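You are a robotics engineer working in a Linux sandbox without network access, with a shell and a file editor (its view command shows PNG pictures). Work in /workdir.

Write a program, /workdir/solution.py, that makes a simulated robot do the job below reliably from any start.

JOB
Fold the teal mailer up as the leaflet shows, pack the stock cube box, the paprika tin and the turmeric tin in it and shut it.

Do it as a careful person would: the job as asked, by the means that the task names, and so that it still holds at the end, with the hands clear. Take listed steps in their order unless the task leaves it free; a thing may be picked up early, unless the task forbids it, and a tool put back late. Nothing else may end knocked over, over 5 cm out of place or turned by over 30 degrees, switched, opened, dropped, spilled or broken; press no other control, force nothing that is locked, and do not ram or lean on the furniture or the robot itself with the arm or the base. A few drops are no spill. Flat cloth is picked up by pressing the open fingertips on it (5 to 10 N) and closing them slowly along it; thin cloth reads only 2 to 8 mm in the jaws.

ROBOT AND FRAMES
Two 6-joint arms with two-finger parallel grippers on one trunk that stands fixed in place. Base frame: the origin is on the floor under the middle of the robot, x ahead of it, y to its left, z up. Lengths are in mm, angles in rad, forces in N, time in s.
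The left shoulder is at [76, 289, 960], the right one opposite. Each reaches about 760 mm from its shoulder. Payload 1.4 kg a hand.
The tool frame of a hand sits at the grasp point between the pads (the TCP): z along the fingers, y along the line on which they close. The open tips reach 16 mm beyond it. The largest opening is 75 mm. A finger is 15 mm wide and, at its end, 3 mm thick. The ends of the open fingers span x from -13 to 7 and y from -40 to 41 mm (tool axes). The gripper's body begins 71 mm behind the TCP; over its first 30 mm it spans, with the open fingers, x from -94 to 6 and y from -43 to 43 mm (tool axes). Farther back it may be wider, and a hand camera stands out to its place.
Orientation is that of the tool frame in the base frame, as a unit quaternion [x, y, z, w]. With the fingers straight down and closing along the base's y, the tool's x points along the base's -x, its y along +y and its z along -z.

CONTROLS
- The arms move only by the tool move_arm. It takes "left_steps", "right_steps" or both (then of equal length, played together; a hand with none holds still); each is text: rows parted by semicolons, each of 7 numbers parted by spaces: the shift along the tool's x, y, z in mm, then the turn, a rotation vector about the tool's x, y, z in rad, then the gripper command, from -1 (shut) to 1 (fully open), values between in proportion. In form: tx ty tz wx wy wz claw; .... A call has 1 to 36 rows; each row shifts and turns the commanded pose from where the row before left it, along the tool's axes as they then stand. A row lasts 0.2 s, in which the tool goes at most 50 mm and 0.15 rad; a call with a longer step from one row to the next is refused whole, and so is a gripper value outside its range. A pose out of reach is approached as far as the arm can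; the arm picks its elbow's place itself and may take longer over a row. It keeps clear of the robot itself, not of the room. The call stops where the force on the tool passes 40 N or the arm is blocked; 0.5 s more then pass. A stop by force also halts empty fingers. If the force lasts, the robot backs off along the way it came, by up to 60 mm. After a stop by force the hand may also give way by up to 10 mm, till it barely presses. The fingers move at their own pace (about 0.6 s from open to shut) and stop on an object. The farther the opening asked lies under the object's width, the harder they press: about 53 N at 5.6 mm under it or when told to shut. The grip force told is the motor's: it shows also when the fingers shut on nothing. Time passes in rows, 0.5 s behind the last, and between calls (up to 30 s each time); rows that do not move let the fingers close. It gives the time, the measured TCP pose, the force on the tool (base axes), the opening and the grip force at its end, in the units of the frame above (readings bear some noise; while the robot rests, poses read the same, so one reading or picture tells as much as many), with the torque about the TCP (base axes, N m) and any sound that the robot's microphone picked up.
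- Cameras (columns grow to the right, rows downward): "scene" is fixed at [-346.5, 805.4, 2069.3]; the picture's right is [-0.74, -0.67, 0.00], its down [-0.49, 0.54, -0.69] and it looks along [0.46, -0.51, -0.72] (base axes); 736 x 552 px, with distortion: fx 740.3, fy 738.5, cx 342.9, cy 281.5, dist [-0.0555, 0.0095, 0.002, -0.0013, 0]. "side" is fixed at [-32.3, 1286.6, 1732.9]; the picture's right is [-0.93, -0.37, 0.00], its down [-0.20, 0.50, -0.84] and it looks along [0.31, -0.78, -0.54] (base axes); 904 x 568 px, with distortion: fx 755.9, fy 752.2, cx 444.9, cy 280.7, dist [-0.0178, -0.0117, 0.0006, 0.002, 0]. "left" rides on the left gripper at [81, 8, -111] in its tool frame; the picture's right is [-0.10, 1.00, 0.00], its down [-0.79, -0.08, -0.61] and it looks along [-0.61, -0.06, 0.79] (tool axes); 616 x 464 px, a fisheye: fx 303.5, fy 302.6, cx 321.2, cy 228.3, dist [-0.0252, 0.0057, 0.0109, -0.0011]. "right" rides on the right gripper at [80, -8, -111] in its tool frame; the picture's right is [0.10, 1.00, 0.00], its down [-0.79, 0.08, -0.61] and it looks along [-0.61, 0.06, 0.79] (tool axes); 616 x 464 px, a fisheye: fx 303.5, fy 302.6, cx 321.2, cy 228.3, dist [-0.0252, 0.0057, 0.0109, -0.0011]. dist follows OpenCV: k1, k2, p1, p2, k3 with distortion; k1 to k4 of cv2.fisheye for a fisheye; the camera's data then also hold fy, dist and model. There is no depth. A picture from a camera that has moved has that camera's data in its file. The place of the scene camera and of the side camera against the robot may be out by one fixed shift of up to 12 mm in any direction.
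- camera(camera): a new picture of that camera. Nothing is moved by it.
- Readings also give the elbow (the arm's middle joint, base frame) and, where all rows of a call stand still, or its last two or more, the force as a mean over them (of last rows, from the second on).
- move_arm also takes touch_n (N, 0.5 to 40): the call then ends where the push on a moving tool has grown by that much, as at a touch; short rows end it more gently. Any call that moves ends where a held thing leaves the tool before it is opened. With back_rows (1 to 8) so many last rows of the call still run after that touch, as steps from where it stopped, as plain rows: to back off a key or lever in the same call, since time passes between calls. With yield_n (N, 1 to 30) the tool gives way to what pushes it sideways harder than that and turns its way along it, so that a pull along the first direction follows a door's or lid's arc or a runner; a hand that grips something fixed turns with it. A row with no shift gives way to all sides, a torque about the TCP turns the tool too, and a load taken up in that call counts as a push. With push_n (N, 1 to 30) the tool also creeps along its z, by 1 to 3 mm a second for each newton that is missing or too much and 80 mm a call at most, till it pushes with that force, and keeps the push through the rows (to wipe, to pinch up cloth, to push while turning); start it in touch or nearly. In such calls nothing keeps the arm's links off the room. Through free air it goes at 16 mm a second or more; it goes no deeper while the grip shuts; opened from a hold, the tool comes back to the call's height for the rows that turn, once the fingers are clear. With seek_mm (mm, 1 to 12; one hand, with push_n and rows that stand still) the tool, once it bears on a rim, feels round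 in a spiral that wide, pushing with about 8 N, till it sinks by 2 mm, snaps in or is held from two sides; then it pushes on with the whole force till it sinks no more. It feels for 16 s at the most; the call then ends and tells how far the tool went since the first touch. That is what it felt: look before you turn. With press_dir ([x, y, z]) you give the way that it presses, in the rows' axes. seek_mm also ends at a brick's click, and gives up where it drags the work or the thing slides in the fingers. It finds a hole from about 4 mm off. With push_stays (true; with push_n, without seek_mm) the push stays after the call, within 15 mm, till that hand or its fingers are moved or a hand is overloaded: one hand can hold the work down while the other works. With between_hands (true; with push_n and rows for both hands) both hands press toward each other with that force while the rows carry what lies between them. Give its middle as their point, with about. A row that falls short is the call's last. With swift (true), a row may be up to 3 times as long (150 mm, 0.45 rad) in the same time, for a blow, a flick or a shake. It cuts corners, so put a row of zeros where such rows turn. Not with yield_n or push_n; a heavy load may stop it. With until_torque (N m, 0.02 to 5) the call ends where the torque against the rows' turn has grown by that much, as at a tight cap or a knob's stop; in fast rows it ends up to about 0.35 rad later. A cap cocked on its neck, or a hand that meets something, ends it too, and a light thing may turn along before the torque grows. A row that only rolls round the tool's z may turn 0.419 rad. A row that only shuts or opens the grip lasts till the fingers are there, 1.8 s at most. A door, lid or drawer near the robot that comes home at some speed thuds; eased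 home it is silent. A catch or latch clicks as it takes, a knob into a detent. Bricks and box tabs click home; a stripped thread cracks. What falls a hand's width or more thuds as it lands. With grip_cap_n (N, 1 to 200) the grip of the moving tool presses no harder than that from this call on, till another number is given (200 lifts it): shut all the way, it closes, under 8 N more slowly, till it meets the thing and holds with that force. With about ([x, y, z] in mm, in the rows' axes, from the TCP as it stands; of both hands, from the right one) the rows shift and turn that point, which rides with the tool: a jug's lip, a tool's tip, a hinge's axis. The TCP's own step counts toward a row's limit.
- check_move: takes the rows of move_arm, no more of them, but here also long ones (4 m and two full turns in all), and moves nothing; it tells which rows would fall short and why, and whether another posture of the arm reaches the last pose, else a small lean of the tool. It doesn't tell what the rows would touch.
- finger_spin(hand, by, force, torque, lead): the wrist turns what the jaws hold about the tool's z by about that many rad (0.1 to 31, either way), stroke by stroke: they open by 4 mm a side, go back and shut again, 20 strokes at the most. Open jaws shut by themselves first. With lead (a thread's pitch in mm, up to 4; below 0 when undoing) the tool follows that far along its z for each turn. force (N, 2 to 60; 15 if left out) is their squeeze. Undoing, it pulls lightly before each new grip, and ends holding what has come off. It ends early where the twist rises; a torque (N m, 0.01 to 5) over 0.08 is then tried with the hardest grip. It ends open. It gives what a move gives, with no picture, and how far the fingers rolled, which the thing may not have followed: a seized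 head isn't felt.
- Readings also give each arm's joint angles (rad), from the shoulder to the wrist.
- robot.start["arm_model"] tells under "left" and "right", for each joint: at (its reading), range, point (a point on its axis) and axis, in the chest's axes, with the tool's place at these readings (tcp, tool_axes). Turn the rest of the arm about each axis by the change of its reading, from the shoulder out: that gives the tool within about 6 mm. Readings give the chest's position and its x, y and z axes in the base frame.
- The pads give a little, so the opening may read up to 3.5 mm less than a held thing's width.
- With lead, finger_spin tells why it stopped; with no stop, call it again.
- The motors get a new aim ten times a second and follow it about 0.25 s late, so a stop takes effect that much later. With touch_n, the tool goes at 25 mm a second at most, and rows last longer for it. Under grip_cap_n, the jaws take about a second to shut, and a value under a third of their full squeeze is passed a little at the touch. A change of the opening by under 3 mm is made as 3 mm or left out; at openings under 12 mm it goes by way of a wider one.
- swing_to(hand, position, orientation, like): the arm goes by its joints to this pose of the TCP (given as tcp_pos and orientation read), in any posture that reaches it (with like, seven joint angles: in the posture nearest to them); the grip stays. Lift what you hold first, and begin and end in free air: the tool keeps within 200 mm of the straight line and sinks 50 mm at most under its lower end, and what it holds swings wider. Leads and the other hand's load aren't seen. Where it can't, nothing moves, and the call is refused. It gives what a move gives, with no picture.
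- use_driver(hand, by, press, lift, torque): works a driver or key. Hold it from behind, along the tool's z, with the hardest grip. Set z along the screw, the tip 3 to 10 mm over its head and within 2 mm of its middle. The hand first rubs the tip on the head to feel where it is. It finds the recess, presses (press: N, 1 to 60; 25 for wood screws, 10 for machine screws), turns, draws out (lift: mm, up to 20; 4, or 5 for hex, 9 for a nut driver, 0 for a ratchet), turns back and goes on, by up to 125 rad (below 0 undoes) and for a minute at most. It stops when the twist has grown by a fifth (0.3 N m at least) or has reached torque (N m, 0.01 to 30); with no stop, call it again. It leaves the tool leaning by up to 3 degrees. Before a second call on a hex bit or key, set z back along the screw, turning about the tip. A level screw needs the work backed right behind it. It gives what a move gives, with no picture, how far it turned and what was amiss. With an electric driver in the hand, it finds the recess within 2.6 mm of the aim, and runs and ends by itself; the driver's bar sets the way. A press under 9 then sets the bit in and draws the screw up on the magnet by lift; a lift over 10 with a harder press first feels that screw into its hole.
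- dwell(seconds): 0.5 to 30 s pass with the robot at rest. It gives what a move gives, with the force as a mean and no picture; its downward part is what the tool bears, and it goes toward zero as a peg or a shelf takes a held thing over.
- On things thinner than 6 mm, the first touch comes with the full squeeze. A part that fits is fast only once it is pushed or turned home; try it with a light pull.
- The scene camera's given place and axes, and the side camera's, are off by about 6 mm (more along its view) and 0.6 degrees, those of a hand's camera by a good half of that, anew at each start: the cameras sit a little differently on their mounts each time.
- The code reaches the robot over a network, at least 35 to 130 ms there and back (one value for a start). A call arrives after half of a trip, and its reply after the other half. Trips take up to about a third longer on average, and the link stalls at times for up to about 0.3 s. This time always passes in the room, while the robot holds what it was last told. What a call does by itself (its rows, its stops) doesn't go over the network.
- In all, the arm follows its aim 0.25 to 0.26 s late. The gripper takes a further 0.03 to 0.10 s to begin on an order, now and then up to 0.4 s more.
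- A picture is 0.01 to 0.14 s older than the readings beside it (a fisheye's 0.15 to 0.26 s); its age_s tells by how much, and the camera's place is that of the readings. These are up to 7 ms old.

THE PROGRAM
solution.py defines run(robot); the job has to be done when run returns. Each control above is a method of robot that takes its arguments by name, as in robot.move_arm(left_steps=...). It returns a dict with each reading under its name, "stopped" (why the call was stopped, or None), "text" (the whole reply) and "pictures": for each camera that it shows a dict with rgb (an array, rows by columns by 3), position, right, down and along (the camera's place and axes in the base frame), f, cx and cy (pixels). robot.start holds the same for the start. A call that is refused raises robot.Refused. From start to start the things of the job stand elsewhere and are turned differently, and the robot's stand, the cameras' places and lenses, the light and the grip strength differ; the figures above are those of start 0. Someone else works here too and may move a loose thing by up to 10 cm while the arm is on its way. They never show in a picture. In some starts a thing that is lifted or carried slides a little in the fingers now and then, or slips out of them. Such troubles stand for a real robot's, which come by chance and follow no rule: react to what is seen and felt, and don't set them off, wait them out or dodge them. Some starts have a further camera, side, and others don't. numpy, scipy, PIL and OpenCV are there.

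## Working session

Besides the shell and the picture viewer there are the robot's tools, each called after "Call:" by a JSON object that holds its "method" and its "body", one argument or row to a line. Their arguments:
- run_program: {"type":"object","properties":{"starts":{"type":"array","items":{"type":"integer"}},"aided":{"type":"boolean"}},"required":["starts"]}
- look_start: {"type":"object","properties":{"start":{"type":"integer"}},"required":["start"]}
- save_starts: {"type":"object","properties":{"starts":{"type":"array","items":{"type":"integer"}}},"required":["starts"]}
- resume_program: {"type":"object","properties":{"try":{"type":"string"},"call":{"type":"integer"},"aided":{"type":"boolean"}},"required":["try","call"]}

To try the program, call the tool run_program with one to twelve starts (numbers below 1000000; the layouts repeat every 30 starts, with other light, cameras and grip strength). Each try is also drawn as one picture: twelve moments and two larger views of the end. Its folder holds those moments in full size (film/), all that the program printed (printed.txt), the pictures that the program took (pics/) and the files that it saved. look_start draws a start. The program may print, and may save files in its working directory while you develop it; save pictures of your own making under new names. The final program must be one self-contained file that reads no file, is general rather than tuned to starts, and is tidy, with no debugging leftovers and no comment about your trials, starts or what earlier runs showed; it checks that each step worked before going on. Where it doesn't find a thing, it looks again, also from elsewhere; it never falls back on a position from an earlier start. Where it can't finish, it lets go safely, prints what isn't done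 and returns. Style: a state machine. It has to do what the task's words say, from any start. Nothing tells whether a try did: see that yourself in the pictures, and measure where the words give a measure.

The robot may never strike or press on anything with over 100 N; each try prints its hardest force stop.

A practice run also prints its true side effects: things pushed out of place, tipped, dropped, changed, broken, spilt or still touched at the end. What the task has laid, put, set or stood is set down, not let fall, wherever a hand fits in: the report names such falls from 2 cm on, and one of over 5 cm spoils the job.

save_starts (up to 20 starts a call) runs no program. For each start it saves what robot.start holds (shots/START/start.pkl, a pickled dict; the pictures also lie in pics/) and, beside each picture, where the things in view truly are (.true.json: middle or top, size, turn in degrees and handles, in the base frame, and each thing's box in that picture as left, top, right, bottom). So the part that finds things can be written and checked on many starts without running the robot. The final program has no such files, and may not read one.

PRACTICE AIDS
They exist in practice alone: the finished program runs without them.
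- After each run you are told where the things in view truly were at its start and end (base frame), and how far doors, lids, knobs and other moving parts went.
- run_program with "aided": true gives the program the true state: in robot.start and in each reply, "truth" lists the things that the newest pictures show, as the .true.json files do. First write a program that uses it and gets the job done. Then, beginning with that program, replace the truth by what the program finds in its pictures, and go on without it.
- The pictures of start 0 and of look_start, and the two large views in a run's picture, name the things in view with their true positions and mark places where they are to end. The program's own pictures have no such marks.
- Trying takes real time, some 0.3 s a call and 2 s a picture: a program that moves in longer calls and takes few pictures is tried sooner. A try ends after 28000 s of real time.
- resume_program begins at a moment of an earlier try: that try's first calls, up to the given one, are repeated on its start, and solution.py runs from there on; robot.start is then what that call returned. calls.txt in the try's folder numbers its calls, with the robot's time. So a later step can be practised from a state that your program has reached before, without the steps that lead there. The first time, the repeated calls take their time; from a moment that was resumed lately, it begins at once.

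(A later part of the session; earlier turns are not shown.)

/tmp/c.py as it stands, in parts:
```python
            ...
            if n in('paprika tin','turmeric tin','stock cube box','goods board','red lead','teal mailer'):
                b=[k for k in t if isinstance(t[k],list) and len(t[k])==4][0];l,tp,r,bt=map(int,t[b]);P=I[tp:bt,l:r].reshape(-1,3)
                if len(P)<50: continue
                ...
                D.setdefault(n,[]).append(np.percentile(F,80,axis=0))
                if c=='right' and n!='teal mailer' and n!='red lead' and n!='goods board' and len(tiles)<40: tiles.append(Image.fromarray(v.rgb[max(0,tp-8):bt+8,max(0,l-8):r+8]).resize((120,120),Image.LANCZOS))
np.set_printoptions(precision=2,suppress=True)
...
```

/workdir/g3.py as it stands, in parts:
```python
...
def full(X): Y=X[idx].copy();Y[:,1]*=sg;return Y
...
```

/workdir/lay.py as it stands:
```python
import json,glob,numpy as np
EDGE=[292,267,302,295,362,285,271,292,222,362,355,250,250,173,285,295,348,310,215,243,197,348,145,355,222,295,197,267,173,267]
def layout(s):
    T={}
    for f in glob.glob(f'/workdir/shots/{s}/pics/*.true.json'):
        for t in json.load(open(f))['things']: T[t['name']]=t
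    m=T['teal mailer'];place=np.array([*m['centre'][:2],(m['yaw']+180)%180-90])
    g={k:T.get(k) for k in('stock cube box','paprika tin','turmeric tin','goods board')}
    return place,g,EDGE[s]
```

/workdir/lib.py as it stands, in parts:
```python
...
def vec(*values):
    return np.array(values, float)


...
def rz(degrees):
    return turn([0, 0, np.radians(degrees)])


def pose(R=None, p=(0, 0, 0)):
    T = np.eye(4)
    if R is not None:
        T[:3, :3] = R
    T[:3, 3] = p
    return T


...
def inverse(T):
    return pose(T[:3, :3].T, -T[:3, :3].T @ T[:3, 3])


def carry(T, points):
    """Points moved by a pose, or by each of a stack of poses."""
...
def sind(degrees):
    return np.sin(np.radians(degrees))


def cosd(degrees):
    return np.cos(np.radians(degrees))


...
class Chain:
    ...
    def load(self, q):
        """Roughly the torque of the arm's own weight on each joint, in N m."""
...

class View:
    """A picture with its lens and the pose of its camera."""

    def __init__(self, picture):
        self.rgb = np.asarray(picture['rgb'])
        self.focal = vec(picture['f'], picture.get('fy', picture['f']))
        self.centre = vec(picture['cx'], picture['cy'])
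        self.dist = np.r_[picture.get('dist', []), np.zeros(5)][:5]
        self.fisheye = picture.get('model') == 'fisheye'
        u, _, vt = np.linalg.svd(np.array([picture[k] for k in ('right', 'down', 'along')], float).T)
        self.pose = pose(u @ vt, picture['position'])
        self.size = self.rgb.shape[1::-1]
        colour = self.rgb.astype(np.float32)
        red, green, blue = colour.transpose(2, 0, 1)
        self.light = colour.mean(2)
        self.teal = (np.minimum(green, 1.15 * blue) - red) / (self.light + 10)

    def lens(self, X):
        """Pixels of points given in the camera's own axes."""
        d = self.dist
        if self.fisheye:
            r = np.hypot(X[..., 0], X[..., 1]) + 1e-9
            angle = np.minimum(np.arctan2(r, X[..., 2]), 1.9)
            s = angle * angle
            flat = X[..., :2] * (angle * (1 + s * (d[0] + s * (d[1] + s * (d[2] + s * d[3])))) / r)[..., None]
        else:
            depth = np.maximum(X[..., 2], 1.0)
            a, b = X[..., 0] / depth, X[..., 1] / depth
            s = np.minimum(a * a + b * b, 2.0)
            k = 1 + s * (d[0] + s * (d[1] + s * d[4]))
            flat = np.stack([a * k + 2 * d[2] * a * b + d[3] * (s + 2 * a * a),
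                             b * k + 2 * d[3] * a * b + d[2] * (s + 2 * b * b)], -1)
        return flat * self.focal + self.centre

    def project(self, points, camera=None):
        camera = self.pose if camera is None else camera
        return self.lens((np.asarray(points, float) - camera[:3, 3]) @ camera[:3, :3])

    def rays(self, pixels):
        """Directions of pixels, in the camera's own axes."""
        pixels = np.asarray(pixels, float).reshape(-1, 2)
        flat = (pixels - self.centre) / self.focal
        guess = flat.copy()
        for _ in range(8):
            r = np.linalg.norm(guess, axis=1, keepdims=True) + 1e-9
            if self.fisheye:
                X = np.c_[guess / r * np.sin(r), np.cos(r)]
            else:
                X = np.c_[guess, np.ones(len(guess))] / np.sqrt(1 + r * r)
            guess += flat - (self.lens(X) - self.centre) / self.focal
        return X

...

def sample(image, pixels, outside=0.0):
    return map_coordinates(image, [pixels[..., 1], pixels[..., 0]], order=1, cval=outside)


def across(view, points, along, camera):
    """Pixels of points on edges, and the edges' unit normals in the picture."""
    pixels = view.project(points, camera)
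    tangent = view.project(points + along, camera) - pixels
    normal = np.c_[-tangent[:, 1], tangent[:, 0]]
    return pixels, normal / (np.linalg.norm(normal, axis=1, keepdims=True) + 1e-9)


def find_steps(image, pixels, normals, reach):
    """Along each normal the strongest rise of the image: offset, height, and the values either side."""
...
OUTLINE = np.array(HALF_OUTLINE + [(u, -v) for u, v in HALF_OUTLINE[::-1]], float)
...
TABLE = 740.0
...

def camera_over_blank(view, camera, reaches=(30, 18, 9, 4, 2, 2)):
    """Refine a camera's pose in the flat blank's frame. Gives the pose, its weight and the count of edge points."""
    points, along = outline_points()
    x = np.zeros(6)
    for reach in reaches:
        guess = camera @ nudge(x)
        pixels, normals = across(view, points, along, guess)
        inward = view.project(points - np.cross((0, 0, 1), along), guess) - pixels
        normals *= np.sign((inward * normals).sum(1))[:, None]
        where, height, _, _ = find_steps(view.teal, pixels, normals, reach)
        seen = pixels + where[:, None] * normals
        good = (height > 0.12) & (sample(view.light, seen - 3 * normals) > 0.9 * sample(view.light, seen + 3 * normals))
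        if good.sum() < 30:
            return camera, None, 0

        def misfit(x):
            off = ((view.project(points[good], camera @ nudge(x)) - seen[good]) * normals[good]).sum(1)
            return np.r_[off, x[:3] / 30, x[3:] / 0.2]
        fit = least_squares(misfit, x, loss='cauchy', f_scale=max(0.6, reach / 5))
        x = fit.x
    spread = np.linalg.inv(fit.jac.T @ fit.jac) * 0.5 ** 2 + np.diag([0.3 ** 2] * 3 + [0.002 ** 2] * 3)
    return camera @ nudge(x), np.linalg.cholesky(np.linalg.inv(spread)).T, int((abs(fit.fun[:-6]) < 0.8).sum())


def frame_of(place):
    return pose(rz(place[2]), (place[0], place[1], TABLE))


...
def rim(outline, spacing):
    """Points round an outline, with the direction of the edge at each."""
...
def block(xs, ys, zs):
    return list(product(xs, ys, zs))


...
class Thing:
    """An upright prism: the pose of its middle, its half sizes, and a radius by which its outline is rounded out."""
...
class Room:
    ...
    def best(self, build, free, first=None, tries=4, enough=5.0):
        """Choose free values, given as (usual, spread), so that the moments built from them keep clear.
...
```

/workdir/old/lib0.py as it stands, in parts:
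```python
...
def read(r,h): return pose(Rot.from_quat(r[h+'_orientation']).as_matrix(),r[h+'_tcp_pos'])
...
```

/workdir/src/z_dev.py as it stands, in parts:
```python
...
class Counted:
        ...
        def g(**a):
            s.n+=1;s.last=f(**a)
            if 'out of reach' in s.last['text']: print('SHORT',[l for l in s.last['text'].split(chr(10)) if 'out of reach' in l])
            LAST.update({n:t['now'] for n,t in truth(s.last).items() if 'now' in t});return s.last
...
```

```bash
cd /workdir; python3 - <<'E'
s=open('/tmp/c.py').read()
s=s.replace("b=[k for k in t if isinstance(t[k],list) and len(t[k])==4][0];l,tp,r,bt=map(int,t[b]);","l,tp,r,bt=map(int,t.get('box',[0,0,0,0]));")
s=s.replace("if c=='right' and","if (c=='right' or s<6) and")
open('/tmp/c.py','w').write(s)
E
python3 /tmp/c.py && cp /tmp/a.png /tmp/goods.png
```

```text
teal mailer 89 [-0.57 -0.57 -0.04  0.53] [-0.51 -0.5   0.01  0.56] [-0.48 -0.45  0.04  0.58]
stock cube box 82 [-0.02  0.3   0.36 -0.06] [0.19 0.34 0.43 0.01] [0.26 0.38 0.49 0.08]
paprika tin 83 [ 0.95  0.24 -0.4  -0.61] [ 1.07  0.29 -0.33 -0.53] [ 1.18  0.33 -0.26 -0.41]
turmeric tin 79 [ 0.23  0.62 -0.24 -0.72] [ 0.29  0.76 -0.16 -0.59] [ 0.35  0.84 -0.03 -0.43]
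goods board 33 [ 0.25  0.31 -0.06 -0.09] [ 0.27  0.35 -0.02 -0.03] [ 0.32  0.38 -0.    0.  ]
red lead 6 [ 0.12  0.03 -0.13 -0.13] [ 0.19  0.13 -0.05 -0.05] [ 0.31  0.16 -0.01 -0.01]
```

View /tmp/goods.png

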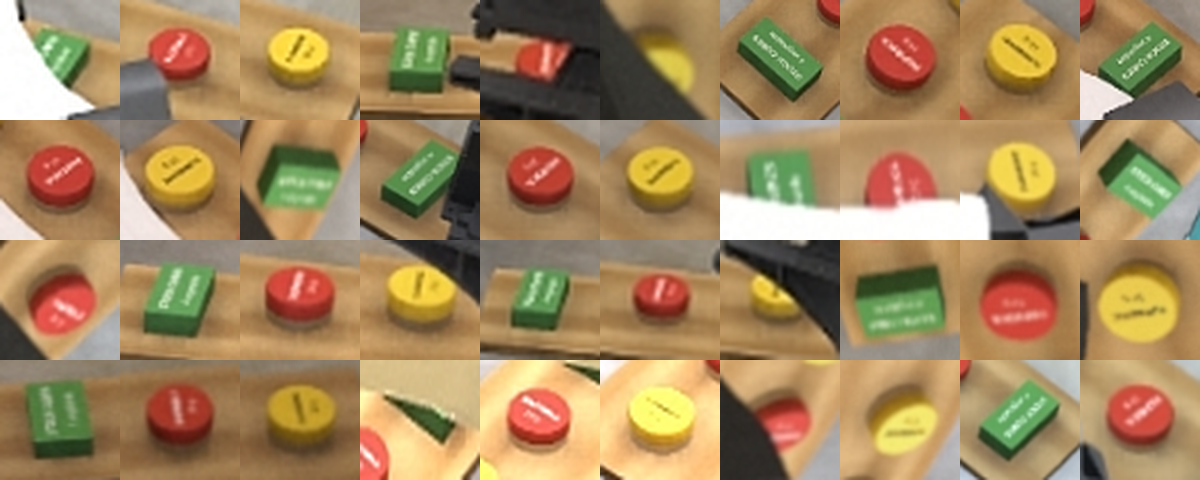

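```bash
cd /workdir; python3 - <<'E'
s=open('src/b_cam.py').read()
s=s.replace("""        colour = self.rgb.astype(np.float32)
        red, green, blue = colour.transpose(2, 0, 1)
        self.light = colour.mean(2)
        self.teal = (np.minimum(green, 1.15 * blue) - red) / (self.light + 10)
""","""        red, green, blue = self.rgb.astype(np.float32).transpose(2, 0, 1)
        self.light = (red + green + blue) / 3
        self.teal = (np.minimum(green, 1.15 * blue) - red) / (self.light + 10)
        self.tints = {name: np.clip((excess / (self.light + 10) - low) / (high - low), 0, 1) for name, excess, low, high in (
            ('stock cube box', green - np.maximum(red, blue), 0.04, 0.38), ('paprika tin', red - np.maximum(green, blue), 0.32, 0.95),
            ('turmeric tin', np.minimum(np.minimum(red, green) - blue, 1.5 * (green - 0.6 * blue) - 0.4 * red), 0.38, 0.7))}
""")
s=s.replace("""    def rays(self, pixels):""","""    def overhead(self, image, height):
        \"\"\"An image of this view laid out on the map of the table, as if everything lay at one height.\"\"\"
        pixels = self.project(np.dstack([MAP, np.full(MAP.shape[:2], height)])).astype(np.float32)
        return cv2.remap(image, pixels, None, cv2.INTER_LINEAR)

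    def rays(self, pixels):""")
a=s.index('    def rays(');b=s.index('def sample(')
s=s[:a].rstrip()+'\n\n\n'+s[b:]
s=s.replace("""

class View:""","""CELL = 4.0
MAP = np.dstack(np.meshgrid(np.arange(80, 900, CELL), np.arange(-640, 680, CELL), indexing='ij'))


class View:""",1)
open('src/b_cam.py','w').write(s)
s=open('src/d_flat.py').read()
s=s.replace("""def camera_over_blank(""","""def find_blank(views, yaws=range(-180, 180, 4)):
    \"\"\"The place where the flat blank's shape fits the teal in some pictures best, and the share of it that is seen there.\"\"\"
    teal = np.max([view.overhead(np.clip(5 * view.teal - 0.75, 0, 1), TABLE) for view in views], 0)
    seen = np.max([view.overhead(np.float32(view.light > 50), TABLE) for view in views], 0)
    found, half = [], 80
    for yaw in yaws:
        shape = np.zeros((2 * half + 1,) * 2, np.float32)
        cv2.fillPoly(shape, [np.int32(np.round((OUTLINE @ rz(yaw)[:2, :2].T)[:, ::-1] / CELL + half))], 1.0)
        score = cv2.filter2D(2 * teal - seen, -1, 2 * shape - cv2.dilate(shape, np.ones((13, 13))), borderType=cv2.BORDER_CONSTANT)
        found.append((score.max() / shape.sum(), *MAP.reshape(-1, 2)[score.argmax()], yaw))
    share, *place = max(found)
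    return vec(*place), share


def camera_over_blank(""")
open('src/d_flat.py','w').write(s)
E
cat src/[a-y]_*.py > lib.py
cat > /tmp/c.py <<'E'
exec(open('/workdir/lib.py').read());exec(open('/workdir/lay.py').read())
import pickle,time
np.set_printoptions(precision=0,suppress=True)
for s in range(30):
    st=pickle.load(open(f'shots/{s}/start.pkl','rb'));pl,g,e=layout(s);out=[];t=time.time()
    for c in('scene','side','left','right'):
        v=View(st['pictures'][c]);p,sh=find_blank([v],range(-180,180,4) if c in('scene','side') else pl[2]+np.arange(-12,13,3))
        out.append(f'{c[:2]} {p-pl} {sh:.2f}'+(f' n{camera_over_blank(v,inverse(frame_of(p))@v.pose)[2]}'))
    print(s,*out,f'{time.time()-t:.1f}')
E
python3 /tmp/c.py | sed 's/  */ /g;s/\. / /g;s/\.\]/]/g'
```

```text
0 sc [-1 8 1] 0.92 n207 si [ 3 -8 1] 1.31 n317 le [ 3 -36 0] 1.08 n233 ri [-1 -8 0] 1.16 n233 0.8
1 sc [4 1 1] 1.26 n286 si [8 1 1] 0.81 n187 le [ 16 -15 3] 1.07 n247 ri [ -8 -19 0] 0.73 n174 0.8
2 sc [5 3 2] 1.27 n316 si [17 7 2] 1.26 n294 le [-23 -1 0] 0.98 n271 ri [-3 23 0] 0.91 n190 0.7
3 sc [ 9 -3 -1] 1.32 n316 si [21 9 -1] 1.31 n316 le [ -3 -19 0] 1.08 n241 ri [17 5 -3] 1.02 n256 0.8
4 sc [ -6 -10 1] 1.30 n315 si [18 46 -3] 0.64 n213 le [ 6 -10 0] 1.09 n260 ri [70 6 -6] 1.02 n202 0.8
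5 sc [12 -9 1] 1.13 n201 si [ 12 -17 1] 1.34 n316 le [-8 11 0] 1.03 n216 ri [ 28 -13 -3] 0.93 n196 0.8
6 sc [-4 13 -1] 1.30 n308 si [ 12 -23 -1] 1.30 n319 le [ 0 -19 -6] 1.04 n256 ri [ -4 -19 0] 0.91 n204 0.7
7 sc [4 7 2] 1.27 n304 si [20 3 2] 1.13 n232 le [ 4 11 0] 0.94 n166 ri [-20 3 6] 1.08 n246 0.8
8 sc [-4 -2 1] 1.29 n315 si [-4 30 1] 0.96 n192 le [ 12 -26 -3] 1.13 n267 ri [ 4 -6 -3] 1.04 n217 0.8
9 sc [ 16 -12 -2] 1.26 n312 si [ -4 -12 2] 1.29 n312 le [-12 -8 0] 1.03 n251 ri [ -8 -16 6] 1.03 n252 0.8
10 sc [ 5 11 -1] 1.23 n307 si [ 9 19 -1] 1.33 n273 le [-19 3 -3] 1.07 n233 ri [-47 -5 3] 0.68 n152 0.8
11 sc [12 8 -2] 1.28 n318 si [ 12 -12 2] 1.28 n318 le [4 4 6] 1.06 n255 ri [-36 -32 3] 0.57 n157 0.8
12 sc [-9 7 2] 0.81 n223 si [-13 11 2] 1.31 n312 le [-5 -5 0] 1.04 n241 ri [ -5 -69 0] 0.84 n267 0.8
13 sc [3 7 1] 1.28 n289 si [-9 -5 1] 1.31 n319 le [15 -1 0] 1.15 n263 ri [ 3 47 0] 0.23 n54 0.8
14 sc [9 5 0] 1.04 n200 si [5 1 0] 1.38 n303 le [ 21 -11 -6] 1.00 n206 ri [ 1 29 3] 0.77 n230 0.7
15 sc [-3 -8 0] 1.11 n256 si [9 8 0] 1.20 n295 le [-3 -4 6] 1.18 n261 ri [-43 -52 3] 0.71 n191 0.7
16 sc [-3 -5 -2] 1.21 n290 si [-3 15 -2] 1.27 n316 le [13 3 3] 0.92 n226 ri [-55 -45 3] 0.67 n184 0.8
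17 sc [-1 7 0] 1.28 n310 si [-1 -1 0] 1.31 n272 le [ -1 -13 0] 1.03 n187 ri [-17 27 3] 0.91 n236 0.7
18 sc [-14 -10 -1] 1.34 n289 si [-2 6 -1] 1.33 n317 le [ 6 10 0] 1.20 n252 ri [-10 -34 3] 0.96 n247 0.7
19 sc [ 27 -37 -1] 1.28 n274 si [-1 3 -1] 1.32 n310 le [-13 3 3] 1.08 n257 ri [-9 11 0] 1.16 n223 0.8
20 sc [ 5 -2 1] 1.36 n318 si [ 17 -22 1] 1.35 n319 le [ 1 -6 3] 1.02 n270 ri [ 1 -2 0] 0.74 n161 0.8
21 sc [ 4 1 -1] 1.35 n312 si [ 4 25 -1] 0.99 n212 le [ 24 -15 -3] 0.90 n185 ri [-44 -15 0] 0.91 n222 0.8
22 sc [-2 -2 0] 0.97 n202 si [-6 22 0] 1.31 n306 le [ 6 6 -3] 1.20 n224 ri [-18 -30 0] 1.00 n268 0.7
23 sc [-2 11 -1] 1.31 n319 si [ 6 -5 -1] 1.30 n315 le [ 2 -9 0] 1.11 n243 ri [2 3 0] 0.85 n193 0.8
24 sc [-6 -1 1] 1.28 n292 si [ -2 -17 1] 1.31 n294 le [ -6 -17 0] 1.17 n226 ri [26 15 0] 1.08 n255 0.8
25 sc [ 0 7 -1] 1.22 n264 si [ 0 3 -1] 1.27 n311 le [-8 11 0] 1.07 n260 ri [ 8 -73 0] 0.92 n257 0.8
26 sc [-2 -5 -2] 1.24 n292 si [-6 -5 -2] 1.26 n288 le [-2 -5 0] 1.22 n270 ri [-46 -25 6] 1.05 n269 0.8
27 sc [ 7 23 0] 1.20 n250 si [19 -9 0] 1.23 n271 le [-9 7 -3] 1.09 n258 ri [-29 -9 6] 1.13 n230 0.7
28 sc [ 7 10 -1] 1.27 n298 si [ 7 10 -1] 1.06 n240 le [ 15 -18 3] 1.14 n277 ri [-17 -26 3] 0.66 n157 0.7
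29 sc [0 7 0] 1.33 n318 si [4 3 0] 1.32 n318 le [ 12 -21 3] 0.79 n214 ri [-44 27 0] 0.90 n187 0.7
```

```bash
cd /workdir; cat > src/i_goods.py <<'E'


# ---------------------------------------------------------------- seeing the goods

BOX = 'stock cube box'
GOODS = {BOX: Thing(pose(), (18, 34, 10)), 'paprika tin': Thing(pose(), (0, 0, 10), 22), 'turmeric tin': Thing(pose(), (0, 0, 10), 22)}
BOARD = Thing(pose(), (135, 60, 6))


def coloured_part(name):
    """Corners of what has a thing's own colour: the whole box, the lid of a tin."""
    if name == BOX:
        return np.array(block((-18, 18), (-34, 34), (-10, 10)), float)
    return np.array([(22 * cosd(angle), 22 * sind(angle), z) for angle in range(0, 360, 12) for z in (-2, 10)])


def spot_good(views, name, allowed):
    """Where on the map a patch of a thing's colour and size shows best."""
    tint = np.max([view.overhead(view.tints[name], TABLE + 26) for view in views], 0)
    score = (cv2.blur(tint, (9, 9)) - 0.7 * cv2.blur(tint, (27, 27))) * allowed
    return MAP.reshape(-1, 2)[score.argmax()] if score.max() > 0.15 else None


def fit_good(views, name, spot, support):
    """A thing's pose from its outline in pictures, and the share of that outline that shows in the best of them.
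    support gives the height of what lies under a point."""
    corners = coloured_part(name)

    def placed(x):
        return pose(rz(x[2]), (x[0], x[1], support(spot) + 10 + x[3]))

    def outline(view, T):
        ring = corners[ConvexHull(view.project(carry(T, corners))).vertices]
        points, along = rim(ring, 4.0)
        return points + along, along

    def measure(x, mm):
        found, T = [], placed(x)
        for view in views:
            points, along = outline(view, T)
            pixels, normals = across(view, carry(T, points), along @ T[:3, :3].T, view.pose)
            normals *= np.sign(((view.project(T[:3, 3]) - pixels) * normals).sum(1))[:, None]
            scale = view.focal[0] / np.linalg.norm(T[:3, 3] - view.pose[:3, 3])
            where, height, _, _ = find_steps(view.tints[name], pixels, normals, max(2.0, mm * scale))
            seen = pixels + where[:, None] * normals
            good = (height > 0.3) & (sample(view.hidden, seen - 3 * normals, 1.0) < 0.5)
            found.append((view, points[good], seen[good], normals[good], len(points), scale))
        return found

    def refined(x):
        start = x.copy()
        for mm in (12, 6, 3, 2):
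            found = measure(x, mm)

            def offsets(x):
                return [((view.project(carry(placed(x), points)) - seen) * normals).sum(1) for view, points, seen, normals, _, _ in found]
            x = least_squares(lambda x: np.concatenate(offsets(x) + [(x - start) / (20, 20, 40, 0.5)]), x, loss='cauchy', f_scale=mm / 3).x
        return max((np.abs(off) < max(1.2, 2 * scale)).sum() / count for off, (*_, count, scale) in zip(offsets(x), found)), x
    share, x = max((refined(vec(*spot, yaw, 0)) for yaw in (range(-75, 90, 30) if name == BOX else (0,))), key=lambda end: end[0])
    return placed(x), share
E
python3 - <<'E'
s=open('/workdir/src/b_cam.py').read()
s=s.replace("""
    def lens(self, X):""","""        self.hidden = cv2.dilate(np.float32((self.light < 45) & (self.teal < 0.15) & (sum(self.tints.values()) < 0.3)), None)

    def lens(self, X):""")
open('/workdir/src/b_cam.py','w').write(s)
E
cat src/[a-y]_*.py > lib.py
cat > /tmp/c.py <<'E'
exec(open('/workdir/lib.py').read());exec(open('/workdir/lay.py').read())
import pickle,time
np.set_printoptions(precision=0,suppress=True)
for s in range(30):
    st=pickle.load(open(f'shots/{s}/start.pkl','rb'));pl,g,e=layout(s);out=[];t=time.time();V=[]
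    for c in('scene','side'):
        v=View(st['pictures'][c]);p,sh=find_blank([v]);cam,w,n=camera_over_blank(v,inverse(frame_of(p))@v.pose);v.pose=frame_of(pl)@cam;V.append(v)
    allowed=(np.hypot(MAP[...,0]-60,MAP[...,1]+300)<760)&(MAP[...,0]>e)
    for VV in (V[:1],V):
      for n in GOODS:
        sp=spot_good(VV,n,allowed)
        if sp is None: out.append('-');continue
        T,sh=fit_good(VV,n,sp,lambda p:752)
        out.append(f'{T[:3,3]-g[n]["centre"]}'+(f'{(np.degrees(np.arctan2(T[1,0],T[0,0]))-g[n]["yaw"])%180-90:.0f}' if n==BOX else '')+f' {sh:.2f}')
      out.append('|')
    print(s,*out,f'{time.time()-t:.1f}')
E
python3 /tmp/c.py | sed 's/  */ /g;s/\. / /g;s/\.\]/]/g;s/-0/0/g;s/\[ /[/g'
```

```text
0 [17 -31 0]19 0.27 [2 -1 0] 0.89 [3 0 0] 1.00 | [-6 20 0]5 0.48 [247 -214 -14] 0.64 [3 0 0] 1.00 | 1.1
1 [-20 -14 0]89 0.35 [-3 -1 0] 1.00 [-3 -2 0] 1.00 | [-1 -9 0]6 0.45 [110 -176 0] 0.21 [-3 -2 0] 1.00 | 1.0
2 [-14 18 0]90 0.39 [-3 -1 0] 1.00 [-3 -2 0] 1.00 | [-14 19 1]-90 0.39 [-3 -1 0] 1.00 [-3 -2 0] 1.00 | 1.0
3 [-2 -1 0]4 0.63 [184 -157 0] 0.32 [-1 -1 0] 0.74 | [-2 -1 0]4 0.77 [-2 -1 0] 1.00 [-2 -1 0] 0.74 | 1.0
4 [-2 2 0]-2 0.69 [-2 -1 0] 1.00 [-2 -2 0] 1.00 | [-1 6 3]0 0.61 [-3 1 1] 1.00 [-2 1 2] 1.00 | 1.0
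5 [-1 -2 0]3 0.69 [-2 0 0] 1.00 [-2 0 0] 1.00 | [1 34 0]6 0.39 [264 -91 5] 0.45 [-2 0 0] 1.00 | 1.1
6 [-7 30 0]4 0.44 [260 -169 0] 0.42 [4 1 0] 0.73 | [-11 43 0]5 0.42 [2 1 0] 1.00 [3 0 0] 0.73 | 0.9
7 [-13 18 0]89 0.39 [-2 -1 0] 1.00 [-1 -1 0] 0.52 | [-13 17 0]89 0.39 [288 -196 0] 0.41 [-1 -2 0] 0.97 | 1.0
8 [1 0 0]9 0.58 [299 -160 0] 0.30 [298 -295 0] 0.33 | [1 -1 0]10 0.60 [2 0 0] 1.00 [3 1 0] 1.00 | 1.0
9 [1 3 0]-4 0.63 [-1 0 0] 1.00 [-1 0 0] 1.00 | [-19 14 2]-90 0.39 [-1 0 0] 1.00 [-1 0 0] 1.00 | 1.0
10 [3 -6 0]12 0.52 [2 -3 0] 1.00 [2 -3 0] 1.00 | [2 5 0]-1 0.65 [1 -1 3] 1.00 [1 -1 2] 1.00 | 1.0
11 [-1 1 0]2 0.69 [0 0 0] 1.00 [0 -1 0] 1.00 | [0 2 0]-3 0.65 [104 -199 0] 0.48 [0 -2 0] 1.00 | 1.0
12 [-4 3 0]12 0.35 [0 1 0] 1.00 [1 0 0] 1.00 | [-2 2 -1]5 0.65 [-1 1 1] 1.00 [0 0 1] 1.00 | 1.0
13 [1 0 0]-4 0.71 [0 0 0] 1.00 [1 0 0] 1.00 | [1 -1 0]-4 0.69 [0 0 0] 1.00 [1 0 0] 1.00 | 1.0
14 [-9 -6 0]49 0.39 [2 3 0] 1.00 [2 4 0] 1.00 | [4 -15 0]1 0.47 [1 2 0] 1.00 [0 2 0] 1.00 | 1.0
15 [0 4 0]-4 0.60 [137 -266 0] 0.30 [4 -1 0] 1.00 | [-2 2 0]1 0.47 [142 -277 0] 0.39 [3 1 2] 1.00 | 1.0
16 [3 2 0]5 0.60 [2 0 0] 0.68 [7 0 0] 0.27 | [2 3 0]2 0.84 [1 1 2] 1.00 [2 0 2] 1.00 | 1.0
17 [-15 27 0]-8 0.35 [0 0 0] 1.00 [0 -1 0] 1.00 | [8 20 0]-89 0.39 [0 0 0] 1.00 [0 -1 0] 1.00 | 1.0
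18 [4 -1 0]-8 0.50 [2 0 0] 0.85 [1 0 0] 0.53 | [-2 3 0]-4 0.55 [1 1 1] 1.00 [1 0 0] 1.00 | 1.0
19 [-2 -1 0]-9 0.47 [271 -179 0] 0.39 - | [-11 20 3]90 0.35 [1 1 1] 1.00 [0 2 0] 1.00 | 1.0
20 [-12 19 0]-4 0.40 [125 -276 0] 0.58 [-2 0 0] 1.00 | [-14 22 0]-7 0.40 [130 -206 0] 0.50 [-2 0 0] 1.00 | 1.0
21 [2 32 0]11 0.23 [0 0 0] 1.00 [0 -1 0] 1.00 | [2 32 0]11 0.23 [0 1 1] 1.00 [0 0 1] 1.00 | 1.0
22 - [0 -1 0] 0.83 [0 0 0] 1.00 | [-3 3 0]7 0.65 [-1 0 2] 1.00 [-2 1 2] 1.00 | 0.9
23 [-8 19 0]-6 0.50 [-2 -3 0] 1.00 [-2 -2 0] 1.00 | [-9 21 0]-3 0.50 [-2 -2 0] 1.00 [-2 -2 0] 1.00 | 1.0
24 [2 5 0]9 0.58 [2 1 0] 0.74 [3 -1 0] 0.23 | [2 3 0]8 0.58 [266 -173 0] 0.45 [3 -2 0] 0.62 | 1.0
25 [-12 16 0]89 0.37 [251 -210 0] 0.29 - | [1 1 0]3 0.68 [0 -2 0] 1.00 [-1 -2 0] 1.00 | 1.0
26 [6 -5 0]-15 0.15 [-1 0 0] 1.00 [0 -1 0] 1.00 | [-3 -2 0]0 0.47 [-1 0 0] 1.00 [0 0 0] 1.00 | 0.9
27 [-2 -1 0]4 0.63 [-4 -1 0] 1.00 [-4 0 0] 1.00 | [-4 -1 -1]-2 0.74 [-4 -1 1] 1.00 [-4 0 0] 1.00 | 1.0
28 [1 -1 0]6 0.65 [1 0 0] 0.92 [152 -389 0] 0.24 | [0 0 0]7 0.58 [0 0 0] 1.00 [147 -412 0] 0.32 | 1.0
29 [1 4 0]-2 0.77 [2 1 0] 1.00 [1 2 0] 1.00 | [1 4 0]-2 0.76 [2 0 2] 1.00 [1 1 2] 1.00 | 1.0
```

```bash
cd /workdir; cat > src/i_goods.py <<'E'


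# ---------------------------------------------------------------- seeing the goods

BOX = 'stock cube box'
GOODS = {BOX: Thing(pose(), (18, 34, 10)), 'paprika tin': Thing(pose(), (0, 0, 10), 22), 'turmeric tin': Thing(pose(), (0, 0, 10), 22)}
BOARD = Thing(pose(), (135, 60, 6))


def coloured_part(name):
    """Corners of what has a thing's own colour: the whole box, the lid of a tin."""
    if name == BOX:
        return np.array(block((-18, 18), (-34, 34), (-10, 10)), float)
    return np.array([(22 * cosd(angle), 22 * sind(angle), z) for angle in range(0, 360, 12) for z in (-2, 10)])


def without_print(image, size):
    return cv2.morphologyEx(image, cv2.MORPH_CLOSE, cv2.getStructuringElement(cv2.MORPH_ELLIPSE, (int(size) | 1,) * 2))


def find_good(views, name, allowed, support):
    """The pose of a thing somewhere on the allowed part of the map, or None. support gives the height of what lies under a point."""
    tint = without_print(np.max([view.overhead(view.tints[name], TABLE + 26) for view in views], 0), 7)
    score, found = (cv2.blur(tint, (9, 9)) - 0.7 * cv2.blur(tint, (27, 27))) * allowed, [(0.0, None)]
    while score.max() > 0.15 and len(found) < 5 and found[-1][0] < 0.8:
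        spot = MAP.reshape(-1, 2)[score.argmax()]
        found.append(fit_good(views, name, vec(*spot, support(spot) + 10)))
        score = score * (np.linalg.norm(MAP - spot, axis=2) > 40)
    share, T = max(found, key=lambda fit: fit[0])
    return T if share > 0.55 else None


def fit_good(views, name, middle):
    """Fit a thing's outline to pictures. Gives the share of it that shows in the best of them, and the thing's pose."""
    corners, scales = coloured_part(name), [view.focal[0] / np.linalg.norm(middle - view.pose[:3, 3]) for view in views]
    tints = [without_print(view.tints[name], 26 * scale) for view, scale in zip(views, scales)]

    def placed(x):
        return pose(rz(x[3]), middle + x[:3])

    def edges(view, tint, scale, T, mm):
        points, along = rim(corners[ConvexHull(view.project(carry(T, corners))).vertices], 4.0)
        points = points + 2 * along
        pixels, normals = across(view, carry(T, points), along @ T[:3, :3].T, view.pose)
        normals *= np.sign(((view.project(T[:3, 3]) - pixels) * normals).sum(1))[:, None]
        where, height, _, _ = find_steps(tint, pixels, normals, max(2.0, mm * scale))
        seen = pixels + where[:, None] * normals
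        good = (height > 0.25) & (sample(view.hidden, seen - 3 * normals, 1.0) < 0.5)
        return lambda x: np.where(good, ((view.project(carry(placed(x), points)) - seen) * normals).sum(1), 9 * mm) / max(1.0, 1.5 * scale)

    def refined(start):
        x = start
        for mm in (14, 7, 3, 2):
            offsets = [edges(*each, placed(x), mm) for each in zip(views, tints, scales)]
            x = least_squares(lambda x: np.concatenate([off(x) for off in offsets] + [(x - start) / (20, 20, 0.5, 40)]), x,
                              loss='cauchy', f_scale=mm / 3).x
        return max((np.abs(off(x)) < 1.2).mean() for off in offsets), placed(x)
    return max((refined(vec(0, 0, 0, yaw)) for yaw in (range(-75, 90, 30) if name == BOX else (0,))), key=lambda fit: fit[0])
E
cat src/[a-y]_*.py > lib.py
python3 - <<'E'
s=open('/tmp/c.py').read()
s=s.replace("""        sp=spot_good(VV,n,allowed)
        if sp is None: out.append('-');continue
        T,sh=fit_good(VV,n,sp,lambda p:752)
""","""        T=find_good(VV,n,allowed,lambda p:752)
        if T is None: out.append('-');continue
        sh=fit_good(VV,n,T[:3,3])[0]
""")
open('/tmp/c.py','w').write(s)
E
python3 /tmp/c.py | sed 's/  */ /g;s/\. / /g;s/\.\]/]/g;s/-0/0/g;s/\[ /[/g'
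```

```text
0 - [2 -1 0] 0.89 [3 0 0] 1.00 | [1 4 0]4 0.68 [3 -1 0] 0.88 [3 0 0] 1.00 | 1.3
1 - [-3 -1 0] 1.00 [-3 -2 0] 1.00 | - [-3 -1 0] 1.00 [-3 -2 0] 1.00 | 1.4
2 - [-3 -1 0] 1.00 [-3 -2 0] 1.00 | [-5 -2 0]-3 0.63 [-3 -1 0] 1.00 [-3 -2 0] 1.00 | 1.5
3 [-1 -4 0]4 0.61 [-2 -1 0] 1.00 [264 -429 0] 0.76 | [-3 -1 0]3 0.79 [-2 -1 0] 1.00 [264 -430 0] 0.77 | 1.7
4 [-2 2 0]-2 0.65 [-2 -1 0] 1.00 [-2 -2 0] 1.00 | [0 -6 0]-3 0.65 [-3 0 1] 1.00 [-2 1 2] 1.00 | 1.6
5 [-1 -2 0]3 0.73 [-2 0 0] 1.00 [-2 0 0] 1.00 | [-1 -1 0]4 0.68 [-2 0 0] 1.00 [-2 0 1] 1.00 | 1.6
6 [2 -1 0]0 0.87 [2 2 0] 1.00 [3 0 0] 0.74 | [2 -2 0]0 0.87 [2 2 0] 1.00 [3 0 0] 0.76 | 1.3
7 [-1 -3 0]6 0.63 [-2 -1 0] 1.00 - | [-1 -1 0]6 0.63 [-1 -4 -3] 1.00 [-2 -2 0] 1.00 | 1.6
8 - [2 0 0] 0.61 [298 -307 0] 0.61 | [1 0 0]9 0.56 [2 0 0] 1.00 [3 1 0] 1.00 | 1.7
9 [1 4 0]-3 0.61 [-1 0 0] 1.00 [-1 0 0] 1.00 | [3 -10 -8]2 0.66 [-1 0 0] 1.00 [-1 0 0] 1.00 | 1.6
10 - [2 -3 0] 1.00 [2 -3 0] 1.00 | [1 2 3]-1 0.63 [1 -1 3] 1.00 [1 -1 2] 1.00 | 1.5
11 [-1 2 0]-2 0.71 [0 0 0] 1.00 [0 -1 0] 1.00 | [-1 2 0]1 0.69 [0 -1 0] 1.00 [0 -2 0] 1.00 | 1.6
12 - [0 1 0] 1.00 [1 0 0] 1.00 | [-3 4 0]4 0.58 [-1 1 0] 1.00 [0 0 1] 1.00 | 1.3
13 [1 0 0]-4 0.69 [0 0 0] 1.00 [1 0 0] 1.00 | [1 4 0]-5 0.68 [0 0 0] 1.00 [1 0 0] 1.00 | 1.5
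14 - [2 3 0] 1.00 [2 4 0] 1.00 | [-1 5 0]2 0.71 [1 2 0] 1.00 [0 2 0] 1.00 | 1.3
15 [0 4 0]-4 0.60 [3 0 0] 0.62 [3 -1 0] 1.00 | - [2 1 1] 1.00 [3 1 2] 1.00 | 1.9
16 [3 -2 0]6 0.60 [2 0 0] 0.68 - | [2 3 0]2 0.81 [1 1 2] 1.00 [2 0 2] 1.00 | 1.7
17 [2 -3 0]-5 0.58 [0 0 0] 1.00 [0 -1 0] 1.00 | [2 -3 0]-5 0.76 [0 0 0] 1.00 [1 -1 0] 1.00 | 1.5
18 - [2 0 0] 0.88 - | - [1 1 1] 1.00 [1 0 0] 1.00 | 1.2
19 - [0 -2 0] 0.62 - | [-1 2 0]-4 0.58 [1 1 1] 1.00 [0 2 0] 1.00 | 1.4
20 [0 -1 0]-4 0.76 [-1 0 0] 1.00 [-2 0 0] 1.00 | [-1 0 0]-5 0.66 [2 -7 -4] 1.00 [-2 0 0] 1.00 | 1.6
21 - [0 0 0] 1.00 [0 -1 0] 1.00 | - [0 1 0] 1.00 [0 0 1] 1.00 | 1.0
22 - [0 -1 0] 0.82 [0 0 0] 1.00 | [-3 4 -2]7 0.61 [-1 0 2] 1.00 [-2 1 2] 1.00 | 1.3
23 [-1 -5 0]-4 0.90 [-2 -2 0] 1.00 [-2 -2 0] 1.00 | [-1 -4 0]-3 0.89 [-2 -2 0] 1.00 [-2 -2 0] 1.00 | 1.1
24 [2 4 0]9 0.56 [2 1 0] 0.73 - | [3 -1 0]8 0.58 [2 1 0] 1.00 [3 -2 0] 0.61 | 1.5
25 [1 -6 0]7 0.55 [1 -2 0] 0.65 - | [-1 -5 0]1 0.69 [0 -2 0] 1.00 [-1 -2 0] 1.00 | 1.4
26 - [-1 0 0] 1.00 [0 -1 0] 1.00 | - [-1 0 0] 1.00 [0 0 0] 1.00 | 1.2
27 [-2 -1 0]4 0.63 [-4 -1 0] 1.00 [-4 0 0] 1.00 | [-3 -1 -1]-2 0.74 [-4 -1 0] 1.00 [-4 0 0] 1.00 | 1.8
28 [0 -1 0]5 0.66 [1 0 0] 0.91 - | [0 0 1]6 0.68 [0 0 0] 1.00 - | 1.7
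29 [1 3 0]-2 0.77 [2 1 0] 1.00 [1 2 0] 1.00 | [1 0 0]-2 0.76 [2 0 2] 1.00 [1 1 2] 1.00 | 1.8
```

```bash
cd /workdir; cat > /tmp/c2.py <<'E'
exec(open('/workdir/lib.py').read());exec(open('/workdir/lay.py').read())
import pickle,time
rows=[]
for s in (1,2,4,11,13,17):
    st=pickle.load(open(f'shots/{s}/start.pkl','rb'));pl,g,e=layout(s)
    v=View(st['pictures']['scene']);p,sh=find_blank([v]);cam,w,n=camera_over_blank(v,inverse(frame_of(p))@v.pose);v.pose=frame_of(pl)@cam
    T=pose(rz(g[BOX]['yaw']+90),g[BOX]['centre']);c=v.project(T[:3,3]).astype(int);col=[]
    for im in (v.rgb,np.dstack([np.uint8(255*v.tints[BOX])]*3),np.dstack([np.uint8(255*without_print(v.tints[BOX],11))]*3)):
        I=cv2.resize(im[c[1]-25:c[1]+25,c[0]-25:c[0]+25],None,fx=5,fy=5,interpolation=cv2.INTER_NEAREST).copy()
        for q in v.project(carry(T,coloured_part(BOX))): cv2.circle(I,tuple(np.int32((q-c+25.5)*5)),2,(255,0,0),-1)
        col.append(I)
    rows.append(np.vstack(col))
cv2.imwrite('/tmp/b.png',np.hstack(rows)[...,::-1])
E
python3 /tmp/c2.py
```

```text
(no output)
```

View /tmp/b.png

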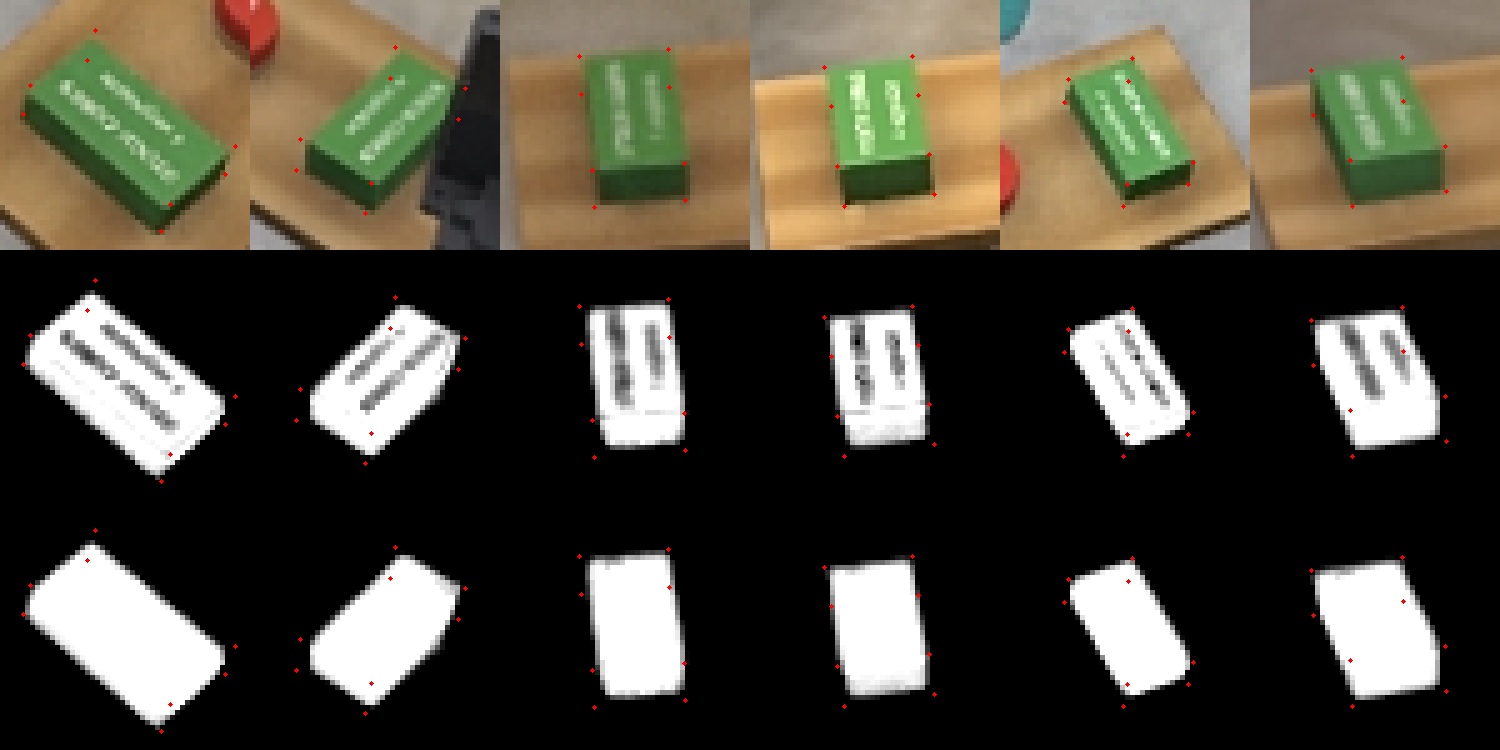

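```bash
cd /workdir; python3 - <<'E'
s=open('src/i_goods.py').read()
s=s.replace("seen = pixels + where[:, None] * normals\n","seen = pixels + (where[:, None] - 0.8 * (name == BOX)) * normals\n").replace("/ max(1.0, 1.5 * scale)","/ max(1.2, 1.5 * scale)")
open('src/i_goods.py','w').write(s)
E
cat src/[a-y]_*.py > lib.py; python3 /tmp/c.py | sed 's/  */ /g;s/\. / /g;s/\.\]/]/g;s/-0/0/g;s/\[ /[/g' | cut -d'|' -f1 | paste - - | cut -c1-150; python3 -c "
exec(open('lay.py').read())
print({str([g['size'] for g in layout(s)[1].values() if g]) for s in range(30)})"
```

```text
0 - [2 -1 0] 0.92 [3 0 0] 1.00 	1 [-2 0 0]0 0.95 [-3 -1 0] 1.00 [-3 -2 0] 1.00 
2 [-3 -1 0]0 0.71 [-3 -1 0] 1.00 [-3 -2 0] 1.00 	3 [-1 -3 0]0 0.94 [-2 -1 0] 1.00 [264 -429 0] 0.76 
4 [-1 -2 0]0 0.90 [-2 -1 0] 1.00 [-2 -2 0] 1.00 	5 [-1 -1 0]0 0.95 [-2 0 0] 1.00 [-2 0 0] 1.00 
6 [2 1 0]0 1.00 [2 2 0] 1.00 [3 0 0] 0.74 	7 [-1 -2 0]0 0.98 [-2 -1 0] 1.00 - 
8 [1 -1 0]2 0.90 [2 0 0] 0.61 [298 -307 0] 0.67 	9 [0 2 0]-1 0.92 [-1 0 0] 1.00 [-1 0 0] 1.00 
10 [3 -5 0]-1 0.77 [2 -3 0] 1.00 [2 -3 0] 1.00 	11 [1 -2 0]0 0.95 [0 0 0] 1.00 [0 -1 0] 1.00 
12 - [0 1 0] 1.00 [1 0 0] 1.00 	13 [1 2 0]0 0.98 [0 0 0] 1.00 [1 0 0] 1.00 
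14 - [2 3 0] 1.00 [2 4 0] 1.00 	15 [2 0 0]0 0.84 [3 0 0] 0.62 [3 -1 0] 1.00 
16 [3 -1 0]1 0.90 [2 0 0] 0.68 - 	17 [1 -1 0]-1 0.94 [0 0 0] 1.00 [0 -1 0] 1.00 
18 - [2 0 0] 0.88 - 	19 [2 -4 0]-3 0.84 [0 -2 0] 0.64 - 
20 [0 -2 0]-1 0.98 [-1 0 0] 1.00 [-2 0 0] 1.00 	21 - [0 0 0] 1.00 [0 -1 0] 1.00 
22 - [0 -1 0] 0.82 [0 0 0] 1.00 	23 [-1 -5 0]0 0.95 [-2 -2 0] 1.00 [-2 -2 0] 1.00 
24 [3 0 0]4 0.95 [2 1 0] 0.73 - 	25 [1 -2 0]2 0.92 [1 -2 0] 0.65 - 
26 - [-1 0 0] 1.00 [0 -1 0] 1.00 	27 [-2 0 0]-1 0.95 [-4 -1 0] 1.00 [-4 0 0] 1.00 
28 [1 -1 0]0 0.89 [1 0 0] 0.91 - 	29 [1 2 0]0 0.92 [2 1 0] 1.00 [1 2 0] 1.00 
{'[[68.0, 36.0, 20.0], [44.0, 44.0, 20.0], [44.0, 44.0, 20.0]]', '[[68.0, 36.0, 20.0], [44.0, 44.0, 20.0], [44.0, 44.0, 20.0], [120.0, 270.0, 12.0]]'}
```

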